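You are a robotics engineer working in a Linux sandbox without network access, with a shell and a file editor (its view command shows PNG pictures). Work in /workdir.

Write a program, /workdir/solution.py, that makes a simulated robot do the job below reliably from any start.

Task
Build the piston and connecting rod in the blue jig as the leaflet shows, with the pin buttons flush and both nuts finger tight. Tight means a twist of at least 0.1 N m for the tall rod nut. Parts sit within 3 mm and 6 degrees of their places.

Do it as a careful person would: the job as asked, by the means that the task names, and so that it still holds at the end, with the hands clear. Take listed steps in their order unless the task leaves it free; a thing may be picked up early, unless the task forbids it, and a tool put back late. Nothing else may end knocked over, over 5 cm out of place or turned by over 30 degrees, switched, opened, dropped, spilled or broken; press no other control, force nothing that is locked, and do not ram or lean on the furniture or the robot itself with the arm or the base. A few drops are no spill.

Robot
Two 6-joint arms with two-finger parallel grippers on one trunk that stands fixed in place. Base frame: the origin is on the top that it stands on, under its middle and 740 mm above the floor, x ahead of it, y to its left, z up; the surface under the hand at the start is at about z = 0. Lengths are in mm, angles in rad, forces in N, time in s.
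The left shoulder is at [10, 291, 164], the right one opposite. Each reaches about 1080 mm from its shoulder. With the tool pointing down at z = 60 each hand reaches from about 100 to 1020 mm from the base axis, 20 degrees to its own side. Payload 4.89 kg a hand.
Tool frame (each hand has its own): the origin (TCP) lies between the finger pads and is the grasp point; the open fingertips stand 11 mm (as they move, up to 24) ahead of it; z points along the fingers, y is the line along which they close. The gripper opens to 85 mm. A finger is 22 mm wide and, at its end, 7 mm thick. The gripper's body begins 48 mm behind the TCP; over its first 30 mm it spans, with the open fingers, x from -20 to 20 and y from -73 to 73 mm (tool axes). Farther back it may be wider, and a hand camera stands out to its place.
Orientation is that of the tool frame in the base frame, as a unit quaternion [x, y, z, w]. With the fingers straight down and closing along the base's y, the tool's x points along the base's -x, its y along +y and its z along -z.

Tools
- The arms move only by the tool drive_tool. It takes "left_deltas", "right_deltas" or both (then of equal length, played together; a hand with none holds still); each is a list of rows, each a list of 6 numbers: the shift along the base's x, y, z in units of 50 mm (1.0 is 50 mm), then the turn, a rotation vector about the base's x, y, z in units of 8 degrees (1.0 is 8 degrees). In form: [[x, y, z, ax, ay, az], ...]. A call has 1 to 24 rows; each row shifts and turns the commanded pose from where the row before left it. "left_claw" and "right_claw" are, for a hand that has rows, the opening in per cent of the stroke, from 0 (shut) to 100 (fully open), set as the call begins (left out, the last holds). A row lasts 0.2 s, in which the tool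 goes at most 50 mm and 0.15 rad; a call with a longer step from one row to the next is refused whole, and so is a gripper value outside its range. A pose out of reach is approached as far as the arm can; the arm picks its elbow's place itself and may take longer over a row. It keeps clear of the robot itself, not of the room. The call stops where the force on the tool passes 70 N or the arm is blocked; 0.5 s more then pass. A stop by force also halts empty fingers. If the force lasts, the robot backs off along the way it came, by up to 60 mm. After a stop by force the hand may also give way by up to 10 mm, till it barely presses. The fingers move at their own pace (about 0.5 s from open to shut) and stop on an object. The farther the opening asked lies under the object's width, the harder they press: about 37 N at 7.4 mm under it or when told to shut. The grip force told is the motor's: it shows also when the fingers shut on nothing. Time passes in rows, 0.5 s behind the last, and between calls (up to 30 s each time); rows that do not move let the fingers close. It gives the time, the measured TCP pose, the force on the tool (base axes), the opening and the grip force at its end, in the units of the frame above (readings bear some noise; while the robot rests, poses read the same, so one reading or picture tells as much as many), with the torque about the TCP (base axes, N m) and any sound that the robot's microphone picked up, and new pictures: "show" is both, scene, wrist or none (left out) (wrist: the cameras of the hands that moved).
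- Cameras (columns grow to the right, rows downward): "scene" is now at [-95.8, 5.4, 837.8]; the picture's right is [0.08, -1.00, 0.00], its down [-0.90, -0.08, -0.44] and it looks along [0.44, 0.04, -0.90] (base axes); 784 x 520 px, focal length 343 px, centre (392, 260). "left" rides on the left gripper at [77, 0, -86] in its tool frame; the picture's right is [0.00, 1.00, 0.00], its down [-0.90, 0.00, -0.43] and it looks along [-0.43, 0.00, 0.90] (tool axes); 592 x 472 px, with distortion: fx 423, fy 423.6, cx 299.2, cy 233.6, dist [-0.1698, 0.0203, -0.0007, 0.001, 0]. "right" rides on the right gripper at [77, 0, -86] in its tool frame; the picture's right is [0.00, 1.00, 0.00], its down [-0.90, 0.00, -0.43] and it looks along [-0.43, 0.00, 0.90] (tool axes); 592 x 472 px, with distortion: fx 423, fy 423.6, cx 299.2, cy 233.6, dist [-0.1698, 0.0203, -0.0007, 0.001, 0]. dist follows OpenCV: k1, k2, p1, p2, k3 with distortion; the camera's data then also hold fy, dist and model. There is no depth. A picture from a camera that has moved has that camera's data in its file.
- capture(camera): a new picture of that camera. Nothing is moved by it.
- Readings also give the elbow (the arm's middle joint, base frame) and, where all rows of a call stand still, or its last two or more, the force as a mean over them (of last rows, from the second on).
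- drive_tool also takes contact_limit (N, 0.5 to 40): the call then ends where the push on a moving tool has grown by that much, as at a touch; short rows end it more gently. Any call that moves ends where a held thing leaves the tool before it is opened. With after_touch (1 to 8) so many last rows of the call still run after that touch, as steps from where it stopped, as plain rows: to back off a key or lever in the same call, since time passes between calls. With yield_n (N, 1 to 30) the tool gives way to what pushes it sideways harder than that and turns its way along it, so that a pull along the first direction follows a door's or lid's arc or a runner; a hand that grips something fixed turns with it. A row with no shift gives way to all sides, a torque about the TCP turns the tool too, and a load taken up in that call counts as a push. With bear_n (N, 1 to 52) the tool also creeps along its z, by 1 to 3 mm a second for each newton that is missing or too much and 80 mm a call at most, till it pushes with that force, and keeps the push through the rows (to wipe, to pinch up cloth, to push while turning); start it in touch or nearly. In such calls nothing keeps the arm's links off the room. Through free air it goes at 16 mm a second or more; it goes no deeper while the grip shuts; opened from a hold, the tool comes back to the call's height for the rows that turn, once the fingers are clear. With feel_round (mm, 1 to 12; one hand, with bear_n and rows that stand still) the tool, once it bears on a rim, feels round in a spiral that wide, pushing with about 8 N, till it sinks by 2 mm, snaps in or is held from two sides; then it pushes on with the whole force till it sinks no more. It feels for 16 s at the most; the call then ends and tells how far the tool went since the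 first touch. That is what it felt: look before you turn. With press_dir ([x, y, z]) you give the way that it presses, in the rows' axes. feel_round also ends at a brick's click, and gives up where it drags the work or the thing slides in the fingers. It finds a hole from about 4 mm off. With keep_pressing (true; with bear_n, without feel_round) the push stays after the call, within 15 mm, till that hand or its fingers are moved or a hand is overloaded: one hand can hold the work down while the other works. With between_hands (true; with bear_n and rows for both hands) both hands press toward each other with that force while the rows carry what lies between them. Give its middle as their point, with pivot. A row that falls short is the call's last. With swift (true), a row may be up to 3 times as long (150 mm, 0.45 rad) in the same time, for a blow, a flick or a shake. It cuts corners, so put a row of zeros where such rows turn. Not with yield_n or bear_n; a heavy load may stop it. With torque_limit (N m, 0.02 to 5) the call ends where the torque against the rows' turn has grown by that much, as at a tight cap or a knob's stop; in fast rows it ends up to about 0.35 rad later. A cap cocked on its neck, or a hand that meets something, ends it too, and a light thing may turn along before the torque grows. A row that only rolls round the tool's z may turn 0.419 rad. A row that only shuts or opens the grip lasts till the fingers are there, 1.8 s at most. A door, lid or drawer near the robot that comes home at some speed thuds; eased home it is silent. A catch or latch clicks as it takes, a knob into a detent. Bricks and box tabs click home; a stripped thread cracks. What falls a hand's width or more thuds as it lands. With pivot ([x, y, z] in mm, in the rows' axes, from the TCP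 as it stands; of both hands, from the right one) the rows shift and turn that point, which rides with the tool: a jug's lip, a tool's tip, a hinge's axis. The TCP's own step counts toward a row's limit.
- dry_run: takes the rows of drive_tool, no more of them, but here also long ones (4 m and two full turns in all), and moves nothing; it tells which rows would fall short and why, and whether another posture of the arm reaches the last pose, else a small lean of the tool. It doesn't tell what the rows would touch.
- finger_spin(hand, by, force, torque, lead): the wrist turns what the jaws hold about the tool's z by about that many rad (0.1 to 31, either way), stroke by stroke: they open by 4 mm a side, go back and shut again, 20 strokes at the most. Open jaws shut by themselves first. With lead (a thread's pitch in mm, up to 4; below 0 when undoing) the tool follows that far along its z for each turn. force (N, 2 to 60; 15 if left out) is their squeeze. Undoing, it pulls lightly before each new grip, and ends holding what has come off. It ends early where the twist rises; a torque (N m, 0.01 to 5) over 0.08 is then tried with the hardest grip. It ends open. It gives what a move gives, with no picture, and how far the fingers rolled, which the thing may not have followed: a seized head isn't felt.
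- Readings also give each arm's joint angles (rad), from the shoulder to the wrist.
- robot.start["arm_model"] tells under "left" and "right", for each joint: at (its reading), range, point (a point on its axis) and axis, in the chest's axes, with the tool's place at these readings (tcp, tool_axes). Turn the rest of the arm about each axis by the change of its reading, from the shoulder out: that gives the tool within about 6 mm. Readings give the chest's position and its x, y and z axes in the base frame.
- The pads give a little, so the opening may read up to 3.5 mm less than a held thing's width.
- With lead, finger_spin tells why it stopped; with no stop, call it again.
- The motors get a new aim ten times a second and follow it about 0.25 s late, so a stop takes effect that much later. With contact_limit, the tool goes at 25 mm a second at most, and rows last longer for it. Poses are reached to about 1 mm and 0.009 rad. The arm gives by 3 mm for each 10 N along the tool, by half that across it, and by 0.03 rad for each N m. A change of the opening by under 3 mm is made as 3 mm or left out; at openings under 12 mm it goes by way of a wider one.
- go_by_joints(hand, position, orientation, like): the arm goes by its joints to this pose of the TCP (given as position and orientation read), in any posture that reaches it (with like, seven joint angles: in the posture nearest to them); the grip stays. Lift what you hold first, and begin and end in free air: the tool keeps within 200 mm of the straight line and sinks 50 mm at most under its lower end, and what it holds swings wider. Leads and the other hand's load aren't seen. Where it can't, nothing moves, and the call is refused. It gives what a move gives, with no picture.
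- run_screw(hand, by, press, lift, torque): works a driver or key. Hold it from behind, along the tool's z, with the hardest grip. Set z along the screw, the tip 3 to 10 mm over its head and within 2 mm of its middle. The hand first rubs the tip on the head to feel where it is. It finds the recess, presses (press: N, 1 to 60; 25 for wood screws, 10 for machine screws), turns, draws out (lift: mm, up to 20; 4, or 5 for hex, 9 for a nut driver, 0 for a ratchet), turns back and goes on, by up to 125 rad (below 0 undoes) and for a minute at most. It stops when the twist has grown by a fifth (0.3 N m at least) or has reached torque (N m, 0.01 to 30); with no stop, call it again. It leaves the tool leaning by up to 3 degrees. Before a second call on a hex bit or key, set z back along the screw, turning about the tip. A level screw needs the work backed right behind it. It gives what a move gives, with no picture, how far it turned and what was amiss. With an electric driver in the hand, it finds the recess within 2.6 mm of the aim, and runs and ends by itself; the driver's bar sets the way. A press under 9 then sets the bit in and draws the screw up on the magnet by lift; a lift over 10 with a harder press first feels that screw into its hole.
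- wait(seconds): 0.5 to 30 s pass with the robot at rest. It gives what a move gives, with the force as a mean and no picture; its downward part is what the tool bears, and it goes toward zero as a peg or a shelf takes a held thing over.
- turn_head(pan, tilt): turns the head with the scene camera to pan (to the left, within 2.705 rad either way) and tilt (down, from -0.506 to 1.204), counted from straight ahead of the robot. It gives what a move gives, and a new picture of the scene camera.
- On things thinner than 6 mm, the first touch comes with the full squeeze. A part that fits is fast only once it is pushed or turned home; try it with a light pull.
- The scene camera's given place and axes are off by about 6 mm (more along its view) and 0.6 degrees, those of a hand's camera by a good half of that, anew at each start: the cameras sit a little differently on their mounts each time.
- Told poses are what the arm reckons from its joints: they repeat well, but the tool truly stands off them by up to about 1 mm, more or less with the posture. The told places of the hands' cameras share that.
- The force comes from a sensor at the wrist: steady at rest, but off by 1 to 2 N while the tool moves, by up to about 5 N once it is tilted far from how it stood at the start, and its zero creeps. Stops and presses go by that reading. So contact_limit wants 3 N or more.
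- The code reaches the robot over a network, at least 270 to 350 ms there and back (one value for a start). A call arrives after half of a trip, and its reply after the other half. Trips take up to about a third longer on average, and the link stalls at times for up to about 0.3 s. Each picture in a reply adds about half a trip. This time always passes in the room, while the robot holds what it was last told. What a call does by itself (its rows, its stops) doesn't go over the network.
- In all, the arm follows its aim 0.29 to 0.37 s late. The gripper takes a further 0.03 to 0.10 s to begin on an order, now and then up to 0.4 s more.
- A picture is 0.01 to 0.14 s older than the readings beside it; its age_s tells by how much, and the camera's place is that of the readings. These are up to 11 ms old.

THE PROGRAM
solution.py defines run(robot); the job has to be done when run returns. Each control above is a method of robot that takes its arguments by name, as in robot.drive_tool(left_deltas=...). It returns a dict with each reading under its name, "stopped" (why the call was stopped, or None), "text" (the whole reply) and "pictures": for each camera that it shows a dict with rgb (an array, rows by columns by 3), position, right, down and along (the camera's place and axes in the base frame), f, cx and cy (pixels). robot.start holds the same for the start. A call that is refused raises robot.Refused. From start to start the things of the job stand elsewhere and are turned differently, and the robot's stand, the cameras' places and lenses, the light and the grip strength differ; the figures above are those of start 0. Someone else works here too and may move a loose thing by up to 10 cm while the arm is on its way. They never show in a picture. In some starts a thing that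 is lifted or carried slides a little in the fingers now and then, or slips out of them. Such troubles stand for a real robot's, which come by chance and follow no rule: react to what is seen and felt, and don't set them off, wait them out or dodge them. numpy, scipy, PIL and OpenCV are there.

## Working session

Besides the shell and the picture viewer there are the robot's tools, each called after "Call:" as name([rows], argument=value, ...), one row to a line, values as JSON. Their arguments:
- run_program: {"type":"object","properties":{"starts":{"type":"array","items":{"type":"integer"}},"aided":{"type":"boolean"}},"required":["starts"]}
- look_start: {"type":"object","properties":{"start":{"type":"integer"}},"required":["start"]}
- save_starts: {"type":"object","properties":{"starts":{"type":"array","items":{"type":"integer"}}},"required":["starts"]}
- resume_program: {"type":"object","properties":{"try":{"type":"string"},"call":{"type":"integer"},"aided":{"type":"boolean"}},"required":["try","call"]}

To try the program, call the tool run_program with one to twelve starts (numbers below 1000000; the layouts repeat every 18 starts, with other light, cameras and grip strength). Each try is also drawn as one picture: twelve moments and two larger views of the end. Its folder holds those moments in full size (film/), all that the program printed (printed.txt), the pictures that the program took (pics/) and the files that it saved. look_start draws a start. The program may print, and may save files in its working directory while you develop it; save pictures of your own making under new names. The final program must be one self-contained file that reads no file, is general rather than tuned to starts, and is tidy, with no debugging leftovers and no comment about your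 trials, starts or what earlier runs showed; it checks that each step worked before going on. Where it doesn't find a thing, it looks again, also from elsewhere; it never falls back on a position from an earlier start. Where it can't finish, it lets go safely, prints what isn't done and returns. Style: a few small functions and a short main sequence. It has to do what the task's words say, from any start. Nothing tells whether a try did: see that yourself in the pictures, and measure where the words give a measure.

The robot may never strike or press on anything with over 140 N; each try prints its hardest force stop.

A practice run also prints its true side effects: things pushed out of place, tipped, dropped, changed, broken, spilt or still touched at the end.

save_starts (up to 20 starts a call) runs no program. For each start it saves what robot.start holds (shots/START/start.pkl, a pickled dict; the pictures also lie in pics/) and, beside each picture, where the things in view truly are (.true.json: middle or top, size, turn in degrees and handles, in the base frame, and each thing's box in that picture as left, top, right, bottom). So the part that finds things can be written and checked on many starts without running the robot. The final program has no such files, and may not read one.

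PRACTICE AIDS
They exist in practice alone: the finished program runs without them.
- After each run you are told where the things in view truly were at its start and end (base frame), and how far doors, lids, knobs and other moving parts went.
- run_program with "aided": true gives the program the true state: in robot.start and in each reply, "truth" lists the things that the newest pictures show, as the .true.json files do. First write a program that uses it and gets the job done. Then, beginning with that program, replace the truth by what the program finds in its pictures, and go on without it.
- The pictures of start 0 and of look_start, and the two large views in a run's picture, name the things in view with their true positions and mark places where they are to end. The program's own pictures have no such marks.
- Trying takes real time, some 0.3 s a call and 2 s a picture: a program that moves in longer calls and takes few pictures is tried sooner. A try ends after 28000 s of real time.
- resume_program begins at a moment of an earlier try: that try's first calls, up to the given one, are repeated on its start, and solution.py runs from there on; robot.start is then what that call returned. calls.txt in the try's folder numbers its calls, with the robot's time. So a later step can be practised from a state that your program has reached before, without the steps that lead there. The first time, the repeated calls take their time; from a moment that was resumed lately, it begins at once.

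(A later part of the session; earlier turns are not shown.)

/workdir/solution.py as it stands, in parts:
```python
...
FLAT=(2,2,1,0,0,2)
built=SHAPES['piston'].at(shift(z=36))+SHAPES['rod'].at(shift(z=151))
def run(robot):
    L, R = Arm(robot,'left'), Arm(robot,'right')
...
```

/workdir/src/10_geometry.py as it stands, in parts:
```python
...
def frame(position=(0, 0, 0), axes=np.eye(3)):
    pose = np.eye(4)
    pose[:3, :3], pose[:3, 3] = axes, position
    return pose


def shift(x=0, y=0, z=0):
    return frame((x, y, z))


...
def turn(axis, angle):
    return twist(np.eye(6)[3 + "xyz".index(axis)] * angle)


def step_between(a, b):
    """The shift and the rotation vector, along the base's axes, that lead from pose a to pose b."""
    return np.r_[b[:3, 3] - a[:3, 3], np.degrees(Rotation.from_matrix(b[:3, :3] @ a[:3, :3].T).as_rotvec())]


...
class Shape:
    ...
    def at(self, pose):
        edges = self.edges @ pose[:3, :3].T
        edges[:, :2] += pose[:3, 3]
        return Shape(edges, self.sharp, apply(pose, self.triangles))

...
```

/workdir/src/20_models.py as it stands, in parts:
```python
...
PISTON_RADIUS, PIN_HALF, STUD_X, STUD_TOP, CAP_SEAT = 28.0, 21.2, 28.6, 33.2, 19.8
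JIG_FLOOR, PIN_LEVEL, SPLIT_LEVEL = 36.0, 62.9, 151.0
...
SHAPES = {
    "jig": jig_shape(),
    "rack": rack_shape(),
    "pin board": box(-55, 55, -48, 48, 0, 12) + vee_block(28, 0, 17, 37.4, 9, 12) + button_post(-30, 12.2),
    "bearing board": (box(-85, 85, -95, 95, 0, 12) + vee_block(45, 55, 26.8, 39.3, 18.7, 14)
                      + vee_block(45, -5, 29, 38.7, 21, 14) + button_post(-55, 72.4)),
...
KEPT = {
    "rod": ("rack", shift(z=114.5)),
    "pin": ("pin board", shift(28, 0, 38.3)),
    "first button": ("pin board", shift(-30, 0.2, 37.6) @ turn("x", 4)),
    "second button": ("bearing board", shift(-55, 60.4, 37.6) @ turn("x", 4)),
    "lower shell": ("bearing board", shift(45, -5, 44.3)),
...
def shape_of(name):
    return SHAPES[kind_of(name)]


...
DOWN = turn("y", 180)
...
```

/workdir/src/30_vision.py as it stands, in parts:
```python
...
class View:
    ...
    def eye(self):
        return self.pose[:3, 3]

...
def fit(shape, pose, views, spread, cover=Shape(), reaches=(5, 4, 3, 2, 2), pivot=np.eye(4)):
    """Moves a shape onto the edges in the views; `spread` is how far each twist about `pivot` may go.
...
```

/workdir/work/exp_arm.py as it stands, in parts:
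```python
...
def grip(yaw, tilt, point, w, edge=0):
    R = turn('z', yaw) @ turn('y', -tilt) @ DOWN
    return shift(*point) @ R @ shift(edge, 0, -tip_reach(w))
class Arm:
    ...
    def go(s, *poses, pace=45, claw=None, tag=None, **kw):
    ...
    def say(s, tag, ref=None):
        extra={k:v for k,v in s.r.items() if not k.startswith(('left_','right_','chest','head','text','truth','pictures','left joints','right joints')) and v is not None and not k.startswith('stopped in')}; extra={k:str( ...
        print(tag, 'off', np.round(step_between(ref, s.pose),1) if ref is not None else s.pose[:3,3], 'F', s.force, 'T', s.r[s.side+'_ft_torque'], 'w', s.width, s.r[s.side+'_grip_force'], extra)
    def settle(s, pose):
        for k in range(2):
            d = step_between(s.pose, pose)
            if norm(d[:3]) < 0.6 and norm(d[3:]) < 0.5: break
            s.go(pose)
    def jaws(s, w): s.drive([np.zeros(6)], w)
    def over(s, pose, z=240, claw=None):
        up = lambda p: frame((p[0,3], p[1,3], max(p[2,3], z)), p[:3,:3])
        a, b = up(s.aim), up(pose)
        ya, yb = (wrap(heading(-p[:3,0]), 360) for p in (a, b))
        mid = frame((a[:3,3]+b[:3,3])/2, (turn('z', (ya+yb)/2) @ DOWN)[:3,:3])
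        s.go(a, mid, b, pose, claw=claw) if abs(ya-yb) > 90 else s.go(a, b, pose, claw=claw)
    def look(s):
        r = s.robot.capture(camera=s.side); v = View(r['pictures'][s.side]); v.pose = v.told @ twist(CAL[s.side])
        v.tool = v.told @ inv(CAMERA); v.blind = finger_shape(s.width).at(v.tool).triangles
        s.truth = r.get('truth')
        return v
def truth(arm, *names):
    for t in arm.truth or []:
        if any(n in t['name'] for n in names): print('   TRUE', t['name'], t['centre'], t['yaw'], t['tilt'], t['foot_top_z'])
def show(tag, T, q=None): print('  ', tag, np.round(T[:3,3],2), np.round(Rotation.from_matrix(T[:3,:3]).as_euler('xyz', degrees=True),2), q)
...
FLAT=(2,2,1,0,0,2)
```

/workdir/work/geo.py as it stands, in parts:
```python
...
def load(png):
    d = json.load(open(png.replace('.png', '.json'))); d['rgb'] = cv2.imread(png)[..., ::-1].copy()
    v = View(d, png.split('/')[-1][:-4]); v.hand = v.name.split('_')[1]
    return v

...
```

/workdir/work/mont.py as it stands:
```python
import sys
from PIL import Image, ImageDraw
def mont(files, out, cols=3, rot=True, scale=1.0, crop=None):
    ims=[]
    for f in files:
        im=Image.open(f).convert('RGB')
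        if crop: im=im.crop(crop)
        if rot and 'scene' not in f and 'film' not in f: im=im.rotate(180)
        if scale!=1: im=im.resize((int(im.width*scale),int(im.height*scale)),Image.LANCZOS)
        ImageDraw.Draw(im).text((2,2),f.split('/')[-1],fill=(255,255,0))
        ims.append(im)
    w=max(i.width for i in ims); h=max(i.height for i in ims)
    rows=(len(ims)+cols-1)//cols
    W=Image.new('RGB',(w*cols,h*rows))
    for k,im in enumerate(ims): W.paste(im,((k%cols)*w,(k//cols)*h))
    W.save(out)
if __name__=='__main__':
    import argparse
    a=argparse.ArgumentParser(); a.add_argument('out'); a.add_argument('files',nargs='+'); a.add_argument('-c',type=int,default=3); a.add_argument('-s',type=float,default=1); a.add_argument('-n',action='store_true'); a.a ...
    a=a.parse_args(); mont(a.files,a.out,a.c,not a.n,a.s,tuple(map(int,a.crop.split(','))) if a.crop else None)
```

View /workdir/runs/008_start0/film.png

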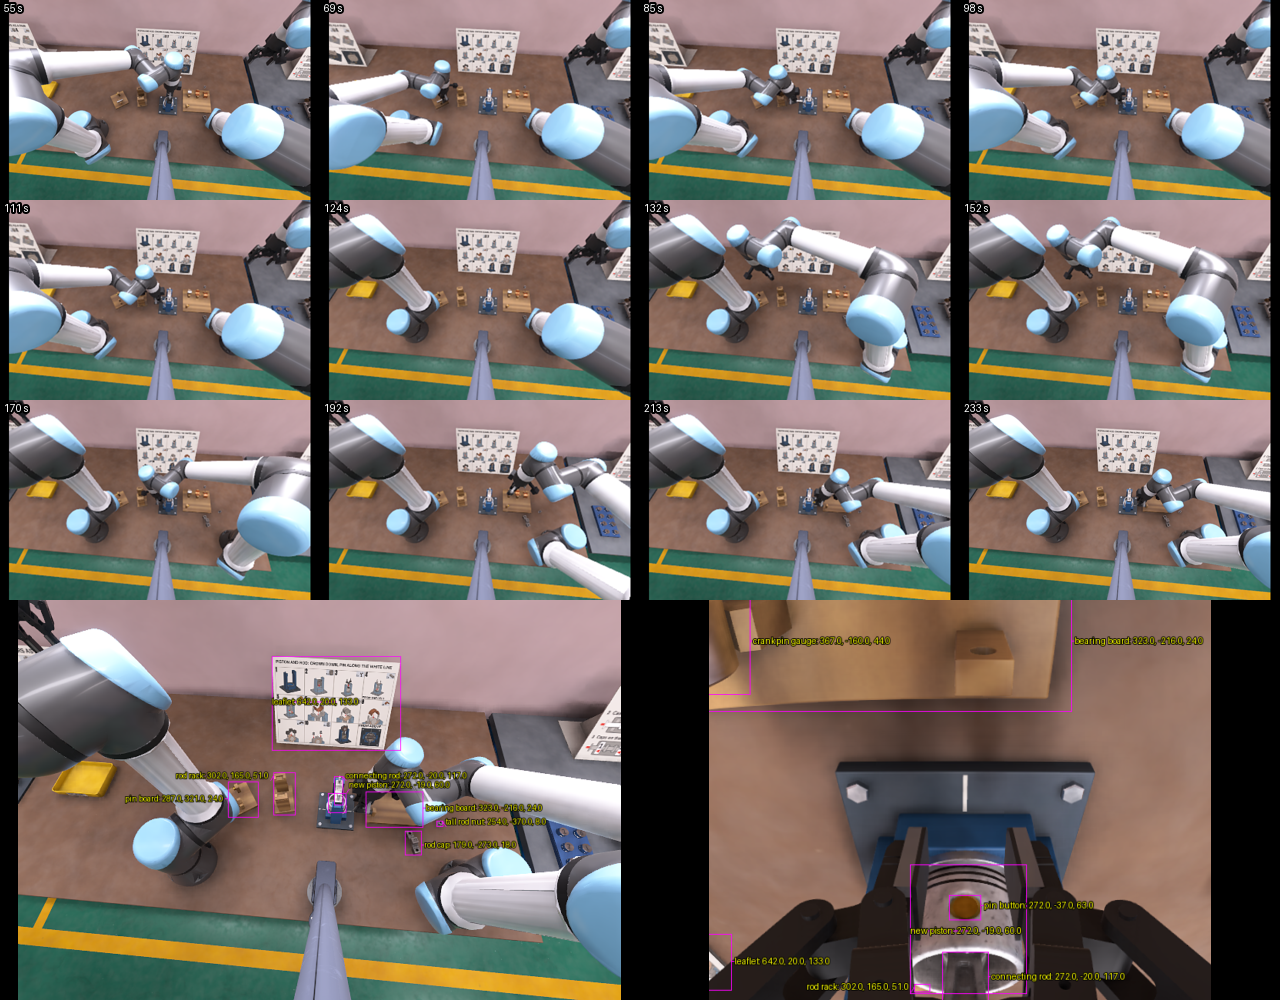

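```bash
cd /workdir; python3 work/mont.py work/m.png runs/008_start0/pics/{138,141,144,149,152,158,161,170}_right.png -c 3 -s 0.85; sed -n 70,84p runs/008_start0/calls.txt | cut -c1-400; ls runs/008_start0
```

```text
70 116.2 s drive_tool
71 118.0 s drive_tool
72 118.3 s capture
73 124.4 s drive_tool
74 129.0 s drive_tool
75 129.3 s capture
76 130.7 s drive_tool
77 131.9 s drive_tool
78 133.0 s drive_tool
79 134.4 s drive_tool
80 134.7 s capture
81 140.7 s drive_tool
82 146.7 s drive_tool
83 152.4 s drive_tool
84 156.0 s drive_tool
calls.txt
film
film.png
pics
printed.txt
solution.py
```

View /workdir/work/m.png

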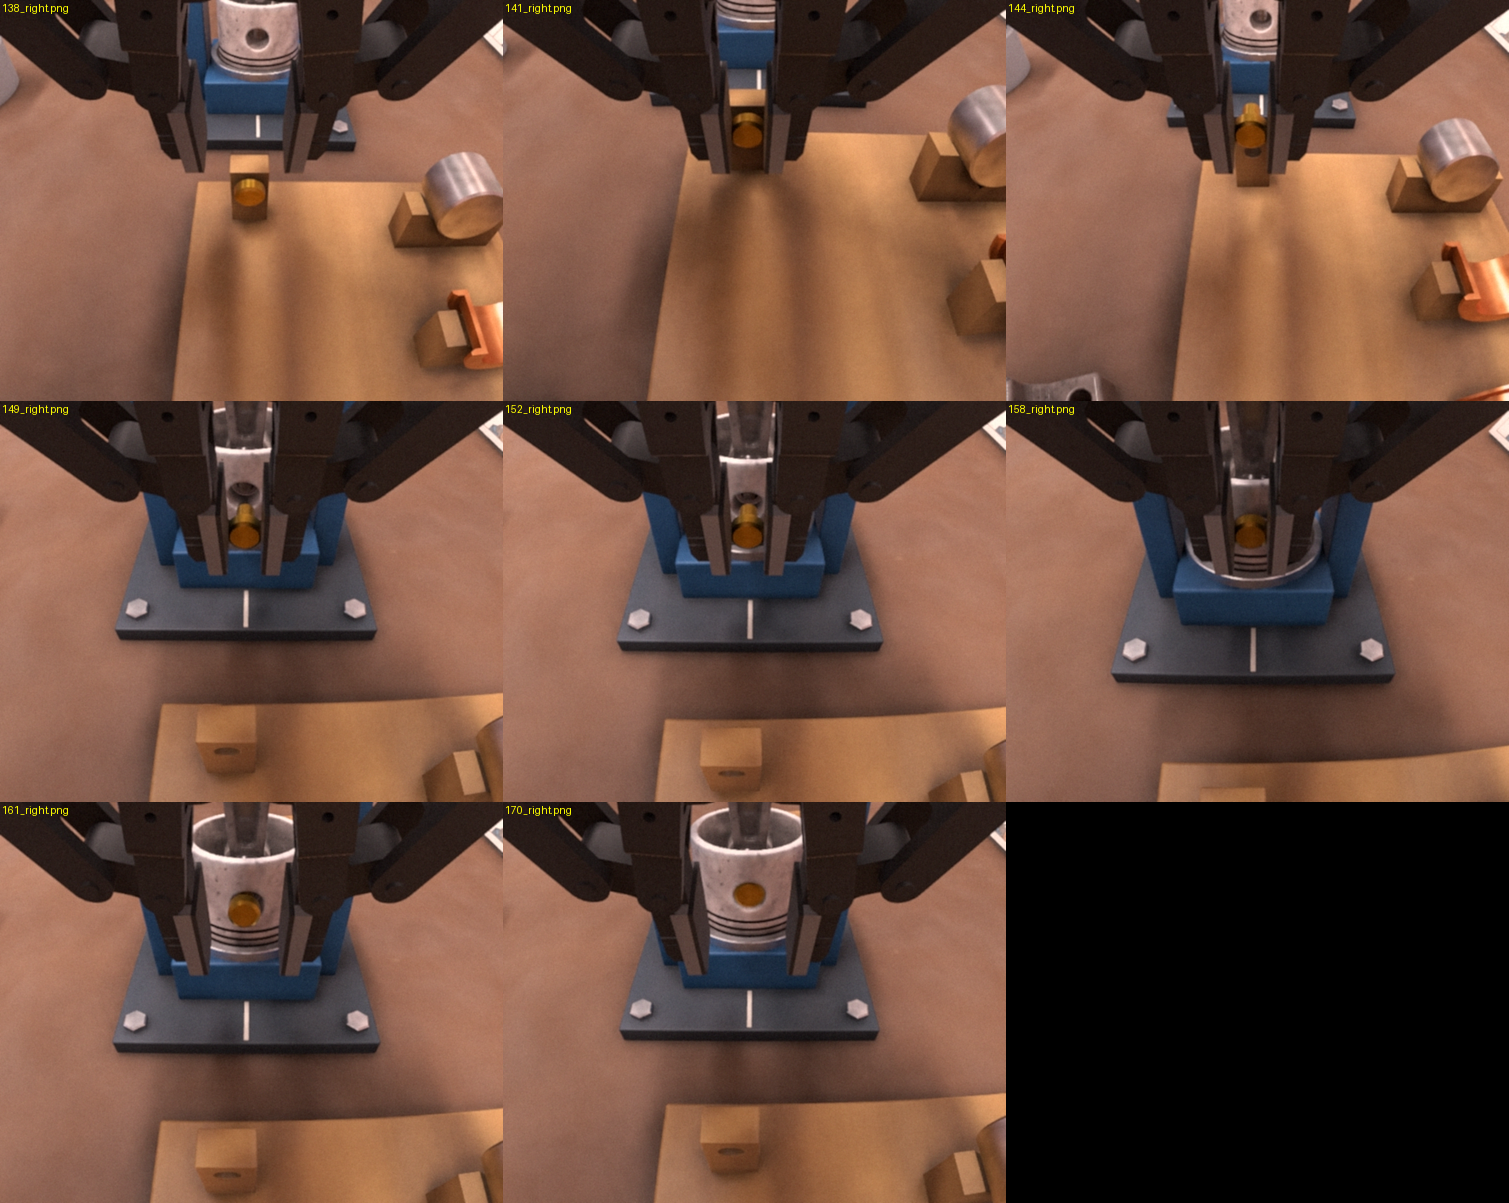

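```bash
cd /workdir
cat > work/exp4.py <<'EOF'
def dry(arm, tag, *poses):
    rows=[]; a=arm.aim
    for b in poses: rows.append(list(step_between(a,b)/[50,50,50,8,8,8])); a=b
    r=arm.robot.dry_run(**{arm.side+'_deltas':rows}); print('DRY',tag,r['text'][:420].replace('\n',' | '))
def both(L,R,a,b,n,**kw):
    dl,dr=step_between(L.aim,a)/n,step_between(R.aim,b)/n
    r=L.robot.drive_tool(left_deltas=[list(dl/[50,50,50,8,8,8])]*n,right_deltas=[list(dr/[50,50,50,8,8,8])]*n,**kw)
    L.r=R.r=r; L.aim,R.aim=(L.pose,R.pose) if r['stopped'] else (a,b)
    return r['stopped']
def run(robot):
    r0=robot.wait(seconds=0.5); robot.start=r0
    L, R = Arm(robot,'left'), Arm(robot,'right')
    j2=shift(271.7,-20.0,0.2)
    P=PINB@KEPT['first button'][1]@turn('x',-4)
    up=lambda p,z=260: frame((p[0,3],p[1,3],z),p[:3,:3])
    g=grip(90,15,(0,5.3,-2.5),14,11)
    dry(R,'right to 1st button',up(R.aim),up(P@g),P@g)
    R.go(up(R.aim),shift(400,-330,300)@DOWN)
    g=grip(-90,-20,(0,5.3,-2.5),14,-11)
    dry(L,'left cam on stem side',up(P@g),P@g)
    dry(L,'left cam head side tilt0',up(P@grip(90,0,(0,5.3,-2.5),14,11)),P@grip(90,0,(0,5.3,-2.5),14,11))
    name,board,B,side='first button','pin board',PINB,180
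    L.go(shift(450,400,350)@turn('z',60)@DOWN)
    L.over(shift(z=35)@P@g, claw=30); v=L.look()
    B2,q=fit(SHAPES[board]+SHAPES['button'].at(KEPT[name][1]),B,[v],FLAT); show('board',B2,q); P=B2@KEPT[name][1]@turn('x',-4)
    L.go(P@g, pace=20); L.settle(P@g); L.jaws(0); L.say('gripped',P@g); L.look()
    L.go(P@shift(y=-18)@g, pace=3, contact_limit=15, tag='out'); L.go(shift(z=30)@L.aim); v=L.look(); truth(L,'button')
    Q,q=fit(SHAPES['button'],v.tool@inv(g),[v],(.5,2,2,5,0,1)); show('in hand',inv(v.tool@inv(g))@Q,q)
    S=j2@turn('z',side)@shift(z=PIN_LEVEL)
    L.over(S@shift(y=-62)@g, z=260); L.settle(S@shift(y=-62)@g); v=L.look()
    j3,q=fit(SHAPES['jig']+built,j2,[v],FLAT,SHAPES['button'].at(v.tool@inv(g))); show('jig',j3,q)
    S=j2@turn('z',side)@shift(z=PIN_LEVEL)
    L.go(S@shift(y=-50)@g); L.settle(S@shift(y=-50)@g); L.say('before',S@g); L.look()
    for y in (-44,-40,-36,-33,-31):
        st=L.go(S@shift(y=y)@g, pace=1.5, contact_limit=10); L.say('in',S@g)
        if st: break
    L.look(); truth(L,'piston','button','gudgeon')
    L.jaws(26); L.go(S@shift(y=-52)@g); L.look(); truth(L,'gudgeon','button')
    S0=j2@shift(z=PIN_LEVEL)
    push=grip(90,30,(0,0,-1),0,11)
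    L.go(up(L.aim),shift(330,200,260)@DOWN,claw=0); L.over(S@shift(y=-50)@push); L.say('L ready',S@push)
    R.over(S0@shift(y=-50)@push,claw=0); R.say('R ready',S0@push); R.look(); truth(R,'piston','button','gudgeon')
    for y in (-40,-36,-34,-32,-30,-28,-27,-26,-25,-24,-23):
        st=both(L,R,S@shift(y=y)@push,S0@shift(y=y)@push,3,contact_limit=35)
        print(y,'L',np.round(step_between(S@push,L.pose)[:3],1),L.force,'R',np.round(step_between(S0@push,R.pose)[:3],1),R.force,st,L.r.get('sound'),[k for k in L.r if 'sound' in k or 'heard' in k])
        if st: break
    both(L,R,S@shift(y=-55)@push,S0@shift(y=-55)@push,3,left_claw=40,right_claw=40); L.look(); R.look(); truth(R,'piston','button','gudgeon')
EOF
cd src; cat 10_geometry.py 20_models.py 30_vision.py ../work/exp_arm.py ../work/exp4.py > ../solution.py; cd ..; python3 -c "import solution"; tail -2 runs/008_start0/calls.txt
```

```text
138 232.3 s drive_tool
139 232.6 s capture
```

Call:
resume_program(try="008_start0", call=139, aided=true)

```text
start 0: the program crashed; ended at 269 s after 20 calls; force stops 0; side effects: none; picture: runs/009_start0/film.png
truly, at the start (base frame, mm): new piston middle [457.0, 57.0, 24.0], turned 179.0 degrees; connecting rod middle [302.0, 165.0, 80.0], turned -77.0 degrees; gudgeon pin middle [264.0, 305.0, 38.0], turned -56.0 degrees; pin button middle [316.0, 332.0, 38.0], turned 124.0 degrees; bearing shell middle [368.0, -220.0, 32.0], turned -89.0 degrees; crankpin gauge middle [367.0, -160.0, 44.0], turned -89.0 degrees; bearing shell middle [368.0, -275.0, 24.0], turned -89.0 degrees; rod cap middle [179.0, -273.0, 18.0], turned -70.0 degrees; tall rod nut middle [254.0, -370.0, 8.0], turned 149.0 degrees; tall rod nut middle [442.0,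 -282.0, 8.0], turned 23.0 degrees; leaflet middle [642.0, 20.0, 133.0], turned -90.0 degrees; rod rack middle [302.0, 165.0, 51.0], turned -77.0 degrees; bearing board middle [323.0, -216.0, 24.0], turned -89.0 degrees
truly, at the end (base frame, mm): new piston middle [272.0, -19.0, 60.0], turned -90.0 degrees; connecting rod middle [272.0, -20.0, 117.0], turned -90.0 degrees; gudgeon pin middle [272.0, -11.0, 63.0], turned 90.0 degrees; bearing shell middle [368.0, -220.0, 32.0], turned -89.0 degrees; crankpin gauge middle [367.0, -160.0, 44.0], turned -89.0 degrees; bearing shell middle [368.0, -275.0, 24.0], turned -89.0 degrees; rod cap middle [179.0, -273.0, 18.0], turned -70.0 degrees; tall rod nut middle [254.0, -370.0, 8.0], turned 149.0 degrees; tall rod nut middle [442.0, -282.0, 8.0], turned 23.0 degrees; rod rack middle [302.0, 165.0, 51.0], turned -77.0 degrees; pin board middle [287.0, 321.0, 24.0], turned -56.0 degrees; bearing board middle [323.0, -216.0, 24.0], turned -89.0 degrees; leaflet middle [642.0, 20.0, 133.0], turned -90.0 degrees
DRY right to 1st button right hand would fall short: row 2, 3 (row 2: the arm would meet the other arm; short by 157.0 mm and 0.908 rad; no clear posture reaches the last pose from here; it does with the tool turned by [0.052, 0.244, -0.052] rad about the base axes)
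DRY left cam on stem side left hand would fall short: row 1, 2 (row 1: the arm would meet the robot's body; short by 4.0 mm and 0.017 rad; no clear posture reaches the last pose from here; it does with the tool turned by [-0.14, 0.209, -0.087] rad about the base axes)
DRY left cam head side tilt0 every row is in reach
   board [286.94 319.8   -0.99] [   0.      0.   -145.66] 0.9496570229530334
gripped off [  2.6   2.5 131.9   0.5  -0.   -0.8] F [ 0.  -0.3  0.5] T [0.05, 0.03, 0.04] w 0.0 30.2 {'t': '250.5'}
out off [ 12.2 -11.7 127.6   0.5  -0.   -0.8] F [-0.6  0.1  0.7] T [0.01, -0.06, 0.05] w 0.0 29.6 {'t': '262.0'}
   TRUE pin button [316.0, 332.0, 38.0] 84.0 94 [30.0, 46.0]
   TRUE pin button [272.0, -37.0, 63.0] -41.0 88 [55.0, 70.0]
   in hand [ 0.02  0.3  -0.  ] [-0.81  0.   -0.01] 0.19525332748889923
Traceback (most recent call last):
  File "solution.py", line 481, in run
    j3,q=fit(SHAPES['jig']+built,j2,[v],FLAT,SHAPES['button'].at(v.tool@inv(g))); show('jig',j3,q)
                           ^^^^^
NameError: name 'built' is not defined. Did you mean: 'quit'?
```

```bash
cd /workdir; python3 - <<'EOF'
s=open('work/exp4.py').read()
s=s.replace("def dry(","built=SHAPES['piston'].at(shift(z=36))+SHAPES['rod'].at(shift(z=151))\ndef dry(",1)
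a=s.index("    dry(R,'right to 1st"); b=s.index("    name,board,B,side=")
s=s[:a]+"""    R.go(up(R.aim),shift(400,-330,300)@DOWN)
    g=grip(90,4,(0,5.3,-2.5),14,11)
    dry(L,'left cam head side',up(P@g),P@g)
"""+s[b:]
s=s.replace("@turn('z',60)@DOWN)","@DOWN)")
open('work/exp4.py','w').write(s)
EOF
cd src; cat 10_geometry.py 20_models.py 30_vision.py ../work/exp_arm.py ../work/exp4.py > ../solution.py; cd ..; python3 -c "import solution"; python3 -m pyflakes solution.py 2>&1 | head; python3 - <<'EOF'
import pickle, numpy as np
np.set_printoptions(suppress=True, precision=3, linewidth=150)
s=pickle.load(open('/workdir/shots/0/start.pkl','rb'))
for side in ('left','right'):
    m=s['arm_model'][side]
    for k,v in m.items(): print(side,k,np.array(v) if not isinstance(v,(str,dict)) else v)
print({k:v for k,v in s['arm_model'].items() if k not in('left','right')})
print([k for k in s])
EOF
```

```text
python3.13: No module named pyflakes
left at [ 0.372 -0.024  0.     1.483  1.461  1.571  0.371]
left range [[-2.967  2.967]
 [-1.658  1.955]
 [ 0.     0.   ]
 [ 0.035  2.862]
 [-1.152  4.765]
 [-2.967  2.967]
 [-3.054  3.054]]
left point [[ 60.  420.    0. ]
 [  9.8 291.4   0. ]
 [  9.8 291.4   0. ]
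 [ 48.1 417.1 424.9]
 [411.1 275.5 468.4]
 [364.9 157.2 468.4]
 [458.2 120.8 368.5]]
left axis [[ 0.     0.    -1.   ]
 [ 0.363  0.932  0.   ]
 [ 0.     0.     0.   ]
 [ 0.363  0.932  0.   ]
 [-0.363 -0.932  0.   ]
 [ 0.932 -0.363  0.001]
 [-0.001  0.     1.   ]]
left slides [False False False False False False False]
left tcp [458.3 120.8 226.4]
left tool_axes [[-1.     0.001 -0.001]
 [ 0.001  1.    -0.   ]
 [ 0.001 -0.    -1.   ]]
right at [-0.197 -0.188  0.     1.806  1.619  1.571 -0.2  ]
right range [[-2.967  2.967]
 [-1.658  1.955]
 [ 0.     0.   ]
 [ 0.035  2.862]
 [-1.152  4.765]
 [-2.967  2.967]
 [-3.054  3.054]]
right point [[  60.  -420.     0. ]
 [  87.  -284.7    0. ]
 [  87.  -284.7    0. ]
 [ -16.7 -397.5  417.5]
 [ 367.3 -474.3  399.4]
 [ 392.2 -349.7  399.4]
 [ 490.4 -369.4  299.5]]
right axis [[ 0.     0.     1.   ]
 [ 0.196  0.981  0.   ]
 [ 0.     0.     0.   ]
 [ 0.196  0.981  0.   ]
 [-0.196 -0.981  0.   ]
 [-0.981  0.196 -0.002]
 [ 0.002 -0.001 -1.   ]]
right slides [False False False False False False False]
right tcp [ 490.7 -369.5  157.5]
right tool_axes [[-1.    -0.003 -0.002]
 [-0.003  1.    -0.001]
 [ 0.002 -0.001 -1.   ]]
{}
['stopped', 'text', 't', 'left_position', 'left_orientation', 'left_force', 'left_ft_torque', 'left_width', 'left_grip_force', 'left_joint angles', 'left_elbow', 'right_position', 'right_orientation', 'right_force', 'right_ft_torque', 'right_width', 'right_grip_force', 'right_joint angles', 'right_elbow', 'chest position', 'chest axes', 'head pan, tilt', 'pictures', 'arm_model']
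```

Call:
resume_program(try="008_start0", call=139, aided=true)

```text
start 0: the program ran to its end; ended at 304 s after 43 calls; force stops 0; side effects: none; picture: runs/010_start0/film.png
truly, at the start (base frame, mm): new piston middle [457.0, 57.0, 24.0], turned 179.0 degrees; connecting rod middle [302.0, 165.0, 80.0], turned -77.0 degrees; gudgeon pin middle [264.0, 305.0, 38.0], turned -56.0 degrees; pin button middle [316.0, 332.0, 38.0], turned 124.0 degrees; bearing shell middle [368.0, -220.0, 32.0], turned -89.0 degrees; crankpin gauge middle [367.0, -160.0, 44.0], turned -89.0 degrees; bearing shell middle [368.0, -275.0, 24.0], turned -89.0 degrees; rod cap middle [179.0, -273.0, 18.0], turned -70.0 degrees; tall rod nut middle [254.0, -370.0, 8.0], turned 149.0 degrees; tall rod nut middle [442.0, -282.0, 8.0], turned 23.0 degrees; leaflet middle [642.0, 20.0, 133.0], turned -90.0 degrees; rod rack middle [302.0, 165.0, 51.0], turned -77.0 degrees; bearing board middle [323.0, -216.0, 24.0], turned -89.0 degrees
truly, at the end (base frame, mm): new piston middle [272.0, -20.0, 60.0], turned -91.0 degrees; connecting rod middle [272.0, -20.0, 117.0], turned -90.0 degrees; pin button middle [272.0, -2.0, 63.0], turned -4.0 degrees; pin button middle [272.0, -39.0, 63.0], turned -7.0 degrees; crankpin gauge middle [367.0, -160.0, 44.0], turned -89.0 degrees; rod cap middle [179.0, -273.0, 18.0], turned -70.0 degrees; tall rod nut middle [442.0, -282.0, 8.0], turned 23.0 degrees; rod rack middle [302.0, 165.0, 51.0], turned -77.0 degrees; bearing board middle [323.0, -216.0, 24.0], turned -89.0 degrees; pin board middle [287.0, 321.0, 24.0], turned -56.0 degrees; leaflet middle [642.0, 20.0, 133.0], turned -90.0 degrees
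 0.06, 0.01] w 13.9 36.8 {'t': '260.6'}
in off [ 1.  40.4 -0.2  0.1 -0.   0. ] F [ 0.2  1.2 -0.2] T [-0.15, 0.04, 0.02] w 13.9 37.1 {'t': '262.2'}
in off [ 0.1 36.6  0.2  0.1 -0.   0. ] F [ 0.   0.6 -0.2] T [-0.07, 0.05, 0.01] w 13.9 37.6 {'t': '263.8'}
in off [ 0.7 33.3  0.   0.1 -0.   0. ] F [ 0.3  0.7 -0.1] T [-0.08, 0.07, 0.01] w 13.9 36.7 {'t': '265.1'}
in off [ 0.7 31.4 -0.1  0.1 -0.   0. ] F [ 0.4  0.7 -0.2] T [-0.04, 0.08, 0.01] w 13.9 37.1 {'t': '266.5'}
   TRUE new piston [272.0, -20.0, 60.0] -90.0 0 [36.0, 84.0]
   TRUE gudgeon pin [273.0, -21.0, 63.0] 89.0 8 [55.0, 71.0]
   TRUE pin button [273.0, 4.0, 63.0] 58.0 93 [56.0, 71.0]
   TRUE pin button [272.0, -40.0, 63.0] 3.0 90 [55.0, 70.0]
   TRUE gudgeon pin [272.0, -21.0, 63.0] 90.0 8 [55.0, 71.0]
   TRUE pin button [273.0, 5.0, 62.0] 31.0 99 [52.0, 71.0]
   TRUE pin button [272.0, -40.0, 63.0] -9.0 89 [55.0, 70.0]
L ready off [ 0.2 50.  -0.1  0.  -0.  -0.2] F [-0.4  0.5  0.7] T [-0.03, -0.05, 0.08] w 0.0 29.7 {'t': '278.6'}
R ready off [ -0.9 -49.2   0.5  -0.2   0.1   0. ] F [-0.1 -1.3 -0.4] T [0.22, -0.01, 0.05] w 0.0 29.6 {'t': '283.4'}
   TRUE new piston [272.0, -20.0, 60.0] -90.0 0 [36.0, 84.0]
   TRUE gudgeon pin [272.0, -21.0, 63.0] 90.0 8 [55.0, 71.0]
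   TRUE pin button [273.0, 5.0, 62.0] 31.0 99 [52.0, 71.0]
-40 L [ 0.3 40.  -0.6] [-0.4  0.9  0.7] R [  0.4 -39.7  -0.6] [ 0.4 -2.1 -1.1] None None []
-36 L [ 0.4 36.1 -0.8] [-0.7  1.1  0.4] R [  0.  -35.7  -0.5] [ 0.2 -1.6 -0.8] None None []
-34 L [ 0.5 34.  -0.8] [-1.2  0.7  0.2] R [  0.  -33.9  -0.6] [ 0.3 -1.7 -1. ] None None []
-32 L [ 0.3 32.1 -0.8] [-1.   0.8  0.2] R [  0.2 -31.1   0.2] [-0.2 -2.  -1. ] None None []
-30 L [ 0.5 29.8 -0.7] [-1.   0.9  0.5] R [  0.1 -29.5  -0.3] [ 0.4 -2.1 -0.7] None None []
-28 L [ 0.4 27.6 -0.5] [-0.9  0.8  0.3] R [  0.5 -27.2  -0.4] [ 0.1 -2.1 -0.9] None None []
-27 L [ 0.3 27.  -0.8] [-0.6  2.1  0.6] R [  0.3 -26.6  -0.5] [ 0.  -3.7 -0.5] None None []
-26 L [-0.1 26.8 -0.6] [-0.6  4.7  0.1] R [  0.2 -26.5  -0.5] [ 0.  -6.2 -0.5] None None []
-25 L [ 0.1 26.6 -0.7] [-0.3  8.   0.2] R [  0.2 -26.4  -0.5] [ 0.2 -9.5 -0.3] None None []
-24 L [ 0.1 26.5 -0.7] [-0.9 11.9  1.1] R [  0.2 -26.2  -0.4] [  0.1 -12.9   0. ] None None []
-23 L [ 0.2 26.5 -0.7] [-1.  12.1  1.4] R [  0.2 -26.2  -0.4] [  0.1 -12.9   0.1] None None []
   TRUE new piston [272.0, -20.0, 60.0] -91.0 0 [36.0, 84.0]
   TRUE pin button [272.0, -2.0, 63.0] -4.0 89 [55.0, 71.0]
   TRUE pin button [272.0, -39.0, 63.0] -7.0 89 [55.0, 70.0]
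```

```bash
cd /workdir; cat runs/010_start0/printed.txt | cut -c1-200 | head -14; tail -2 runs/010_start0/calls.txt; ls runs/010_start0/pics/*.png; python3 work/mont.py work/m.png $(ls runs/010_start0/pics/*t.png | tail -8) -c 4 -s 0.7
```

```text
DRY left cam head side every row is in reach
   board [ 2.8710e+02  3.2039e+02 -6.0000e-02] [  -0.      0.   -145.65] 0.8514423966407776
gripped off [ 0.2  0.6 -0.2 -0.2 -0.   0.1] F [0.2 0.2 0.7] T [-0.02, 0.03, 0.03] w 13.9 37.1 {'t': '247.9'}
out off [ 0.7 -0.7 -0.3  0.3 -0.   0.1] F [ 0.3 -0.2  0.1] T [0.02, 0.03, 0.01] w 13.9 36.8 {'t': '250.6'}
   TRUE pin button [306.0, 346.0, 68.0] 94.0 93 [60.0, 75.0]
   TRUE pin button [272.0, -37.0, 63.0] -41.0 88 [55.0, 70.0]
   in hand [-0.32 -0.07 -0.59] [-1.51 -0.    0.12] 0.6269084811210632
   jig [271.93 -21.11   0.38] [-0.    0.   -0.24] 0.6766442060470581
before off [-0.1 50.1 -0.3  0.1 -0.   0. ] F [ 0.3  0.1 -0.1] T [-0.01, 0.05, 0.02] w 13.9 36.9 {'t': '258.1'}
in off [ 0.5 44.2  0.   0.1 -0.   0. ] F [0.3 0.8 0.2] T [-0.12, 0.06, 0.01] w 13.9 36.8 {'t': '260.6'}
in off [ 1.  40.4 -0.2  0.1 -0.   0. ] F [ 0.2  1.2 -0.2] T [-0.15, 0.04, 0.02] w 13.9 37.1 {'t': '262.2'}
in off [ 0.1 36.6  0.2  0.1 -0.   0. ] F [ 0.   0.6 -0.2] T [-0.07, 0.05, 0.01] w 13.9 37.6 {'t': '263.8'}
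in off [ 0.7 33.3  0.   0.1 -0.   0. ] F [ 0.3  0.7 -0.1] T [-0.08, 0.07, 0.01] w 13.9 36.7 {'t': '265.1'}
in off [ 0.7 31.4 -0.1  0.1 -0.   0. ] F [ 0.4  0.7 -0.2] T [-0.04, 0.08, 0.01] w 13.9 37.1 {'t': '266.5'}
181 303.0 s capture
182 303.5 s capture
runs/010_start0/pics/173_right.png
runs/010_start0/pics/180_left.png
runs/010_start0/pics/183_left.png
runs/010_start0/pics/186_left.png
runs/010_start0/pics/188_left.png
runs/010_start0/pics/191_left.png
runs/010_start0/pics/197_left.png
runs/010_start0/pics/200_left.png
runs/010_start0/pics/205_right.png
runs/010_start0/pics/219_left.png
runs/010_start0/pics/220_right.png
```

View /workdir/work/m.png

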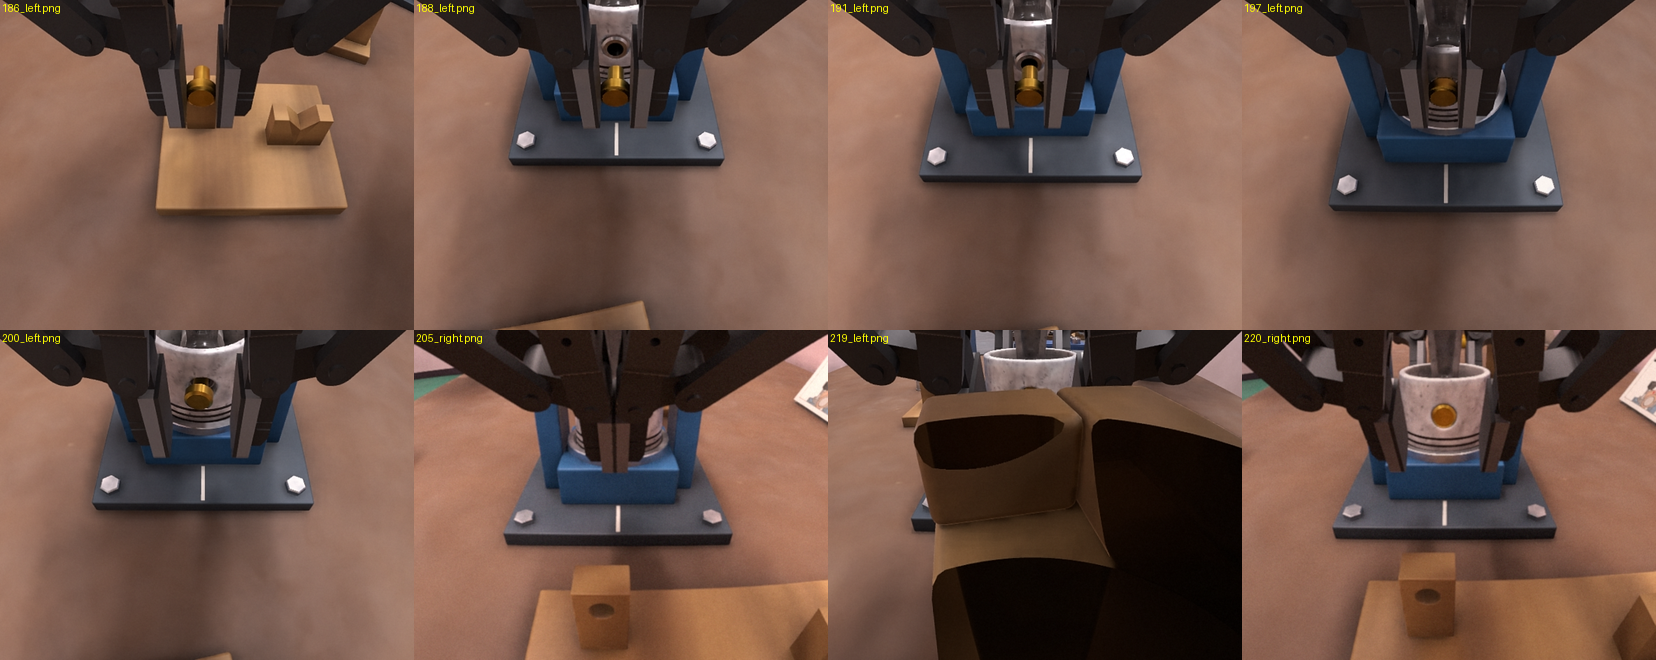

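```bash
cd /workdir
cat > work/exp5.py <<'EOF'
def run(robot):
    r0=robot.wait(seconds=0.5); robot.start=r0
    L, R = Arm(robot,'left'), Arm(robot,'right')
    up=lambda p,z=260: frame((p[0,3],p[1,3],z),p[:3,:3])
    L.go(shift(z=40)@L.aim); L.go(up(L.aim),shift(420,380,400)@DOWN)
    j2=shift(271.7,-20.0,0.2)
    built=SHAPES['piston'].at(shift(z=36))+SHAPES['rod'].at(shift(z=151))
    R.go(up(R.aim))
    flip=turn('y',180)
    CAP=shift(178.7,-272.5)@turn('z',19.5)
    for name,P,seat,g,w in (('lower shell',BEAR@KEPT['lower shell'][1],np.eye(4),grip(0,0,(0,0,-21.5),25),25),
                          ('gauge',BEAR@KEPT['gauge'][1],np.eye(4),grip(0,0,(0,0,-5),25),25),
                          ('upper shell',BEAR@KEPT['upper shell'][1],flip,flip@grip(0,0,(0,0,17.5),25),25),
                          ('cap',CAP,np.eye(4),grip(0,0,(0,0,24.8),19.6),19.6)):
        sh=shape_of(name); print('==',name)
        R.over(shift(z=45)@P@g,z=250,claw=w+14); v=R.look()
        P,q=fit(sh,P,[v],(2,2,.5,0,0,3),SHAPES['bearing board'].at(BEAR)); show('seen',P,q)
        R.go(P@g,pace=20); R.settle(P@g); R.jaws(0); R.say('gripped',P@g)
        R.go(shift(z=50)@R.aim,pace=15); v=R.look(); truth(R,name.split()[-1])
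        Q,q=fit(sh,v.tool@inv(g),[v],(2,.5,2,0,4,0)); show('in hand',inv(v.tool@inv(g))@Q,q)
        g2=inv(Q)@v.tool
        S=j2@shift(z=SPLIT_LEVEL)@seat
        hz=45 if name=='cap' else 32
        R.over(shift(z=hz)@S@g2,z=270); R.settle(shift(z=hz)@S@g2); v=R.look()
        j3,q=fit(SHAPES['jig']+built,j2,[v],FLAT,sh.at(v.tool@inv(g2))); show('jig',j3,q)
        j3[2,3]=.2
        S=j3@shift(z=SPLIT_LEVEL)@seat; R.settle(shift(z=hz)@S@g2)
        for z in (28,18,8,3,0,-3):
            st=R.go(shift(z=z)@S@g2,pace=2.5,contact_limit=8); R.say('down',S@g2)
            if st: break
        R.look(); R.jaws(w+10); R.go(shift(z=45)@R.aim); R.look(); truth(R,name.split()[-1],'connecting')
        built=built+sh.at(shift(z=SPLIT_LEVEL)@seat)
    P=shift(442,-282)@turn('z',53-60); sh=SHAPES['nut']; g=grip(0,0,(0,0,8),13)
    R.over(shift(z=45)@P@g,z=270,claw=30); v=R.look()
    P,q=fit(sh,P,[v],(2,2,.5,0,0,5)); show('nut',P,q)
    R.go(P@g,pace=20); R.settle(P@g); R.jaws(0); R.say('gripped',P@g)
    R.go(shift(z=50)@R.aim,pace=15); v=R.look(); truth(R,'nut')
    Q,q=fit(sh,v.tool@inv(g),[v],(2,.5,2,0,4,0)); show('in hand',inv(v.tool@inv(g))@Q,q)
    g2=inv(Q)@v.tool
    S=j3@shift(STUD_X,0,SPLIT_LEVEL+STUD_TOP)
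    R.over(shift(z=10)@S@g2,z=270); R.settle(shift(z=10)@S@g2); v=R.look()
    j4,q=fit(SHAPES['jig']+built,j3,[v],FLAT,sh.at(v.tool@inv(g2))); show('jig',j4,q)
    for z in (4,1,-1,-3,-5,-8):
        st=R.go(shift(z=z)@S@g2,pace=1.5,contact_limit=6); R.say('down',S@g2)
        if st: break
    R.look(); truth(R,'nut')
    for k in range(4):
        r=robot.finger_spin(hand='right',by=6.28 if k==0 else 25,lead=1.25,torque=0.25); R.r=r; R.aim=R.pose
        print('SPIN',{k:v for k,v in r.items() if not k.startswith(('left','chest','head','text','truth','pictures','right_j','right_el'))})
        R.say('after',S@g2); R.look(); truth(R,'nut')
    print('done')
EOF
cd src; cat 10_geometry.py 20_models.py 30_vision.py ../work/exp_arm.py ../work/exp5.py > ../solution.py; cd ..; python3 -c "import solution"
```

```text
(no output)
```

Call:
resume_program(try="010_start0", call=182, aided=true)

```text
start 0: the program ran to its end; ended at 655 s after 121 calls; force stops 0; side effects: none; picture: runs/011_start0/film.png
truly, at the start (base frame, mm): new piston middle [457.0, 57.0, 24.0], turned 179.0 degrees; connecting rod middle [302.0, 165.0, 80.0], turned -77.0 degrees; gudgeon pin middle [264.0, 305.0, 38.0], turned -56.0 degrees; pin button middle [316.0, 332.0, 38.0], turned 124.0 degrees; bearing shell middle [368.0, -220.0, 32.0], turned -89.0 degrees; crankpin gauge middle [367.0, -160.0, 44.0], turned -89.0 degrees; bearing shell middle [368.0, -275.0, 24.0], turned -89.0 degrees; rod cap middle [179.0, -273.0, 18.0], turned -70.0 degrees; tall rod nut middle [254.0, -370.0, 8.0], turned 149.0 degrees; tall rod nut middle [442.0, -282.0, 8.0], turned 23.0 degrees; leaflet middle [642.0, 20.0, 133.0], turned -90.0 degrees; rod rack middle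 [302.0, 165.0, 51.0], turned -77.0 degrees; bearing board middle [323.0, -216.0, 24.0], turned -89.0 degrees
truly, at the end (base frame, mm): new piston middle [272.0, -20.0, 60.0], turned -91.0 degrees; connecting rod middle [272.0, -20.0, 117.0], turned -91.0 degrees; pin button middle [272.0, -41.0, 63.0], turned -4.0 degrees; bearing shell middle [273.0, -20.0, 139.0], turned -91.0 degrees; crankpin gauge middle [272.0, -20.0, 150.0], turned -91.0 degrees; bearing shell middle [271.0, -20.0, 162.0], turned -91.0 degrees; rod cap middle [179.0, -273.0, 18.0], turned -70.0 degrees; tall rod nut middle [254.0, -370.0, 8.0], turned 149.0 degrees; tall rod nut middle [301.0, -20.0, 179.0], turned 29.0 degrees; rod rack middle [302.0, 165.0, 51.0], turned -77.0 degrees; bearing board middle [323.0, -216.0, 24.0], turned -89.0 degrees; leaflet middle [642.0, 20.0, 133.0], turned -90.0 degrees; pin board middle [287.0, 321.0, 24.0], turned -56.0 degrees
 [0.26, 0.07, 0.42], 'right_ft_torque': [-0.01, -0.02, 0.03], 'right_width': 21.1, 'right_grip_force': 0.0, 'fingers rolled': 6.283, 'strokes': 4}
after off [ 0.5 -0.8 -7.5  0.3  0.1 -0.2] F [-0.1  0.1  0.4] T [-0.01, -0.02, 0.03] w 21.1 0.0 {'t': '495.9', 'fingers rolled': '6.283', 'strokes': '4'}
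   TRUE tall rod nut [254.0, -370.0, 8.0] 149.0 0 [0.0, 15.0]
   TRUE tall rod nut [300.0, -20.0, 185.0] 30.0 0 [177.0, 192.0]
SPIN {'stopped': None, 't': 557.2, 'right_position': [300.4, -19.6, 205.8], 'right_orientation': [0.82, 0.573, -0.006, -0.01], 'right_force': [0.3, 0.1, -0.5], 'right_mean force': [0.22, 0.09, -0.21], 'right_ft_torque': [0.0, 0.01, 0.02], 'right_width': 20.1, 'right_grip_force': 0.1, 'fingers rolled': 17.628, 'strokes': 7}
after off [   0.5   -0.6  -11.3   -2.4    0.3 -109.9] F [ 0.3  0.1 -0.5] T [0.0, 0.01, 0.02] w 20.1 0.1 {'t': '557.2', 'fingers rolled': '17.628', 'strokes': '7'}
   TRUE tall rod nut [254.0, -370.0, 8.0] 149.0 0 [0.0, 15.0]
   TRUE tall rod nut [300.0, -20.0, 181.0] 100.0 0 [174.0, 189.0]
SPIN {'stopped': 'the twist at the wrist rose to the torque asked for', 't': 639.6, 'right_position': [300.8, -20.3, 202.6], 'right_orientation': [0.789, -0.614, -0.006, 0.0], 'right_force': [0.2, 0.6, 0.0], 'right_mean force': [0.26, 0.35, 0.12], 'right_ft_torque': [-0.06, 0.02, 0.03], 'right_width': 20.5, 'right_grip_force': 0.0, 'fingers rolled': 13.84, 'strokes': 9}
after off [  0.9  -1.3 -14.5   2.3  -1.1 104.3] F [0.2 0.6 0. ] T [-0.06, 0.02, 0.03] w 20.5 0.0 {'stopped': 'the twist at the wrist rose to the torque asked for', 't': '639.6', 'fingers rolled': '13.84', 'strokes': '9'}
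   TRUE tall rod nut [254.0, -370.0, 8.0] 149.0 0 [0.0, 15.0]
   TRUE tall rod nut [301.0, -20.0, 179.0] 29.0 0 [171.0, 186.0]
SPIN {'stopped': 'the twist at the wrist rose to the torque asked for', 't': 654.3, 'right_position': [300.6, -19.6, 202.3], 'right_orientation': [0.841, -0.542, -0.005, -0.001], 'right_force': [-0.3, 0.2, 0.0], 'right_mean force': [-0.15, 0.28, 0.03], 'right_ft_torque': [-0.02, -0.06, 0.02], 'right_width': 22.4, 'right_grip_force': 0.0, 'fingers rolled': 0.681, 'strokes': 2}
after off [  0.7  -0.6 -14.8   2.3  -1.2 114.5] F [-0.3  0.2  0. ] T [-0.02, -0.06, 0.02] w 22.4 0.0 {'stopped': 'the twist at the wrist rose to the torque asked for', 't': '654.3', 'fingers rolled': '0.681', 'strokes': '2'}
   TRUE tall rod nut [254.0, -370.0, 8.0] 149.0 0 [0.0, 15.0]
   TRUE tall rod nut [301.0, -20.0, 179.0] 29.0 0 [171.0, 186.0]
done
```

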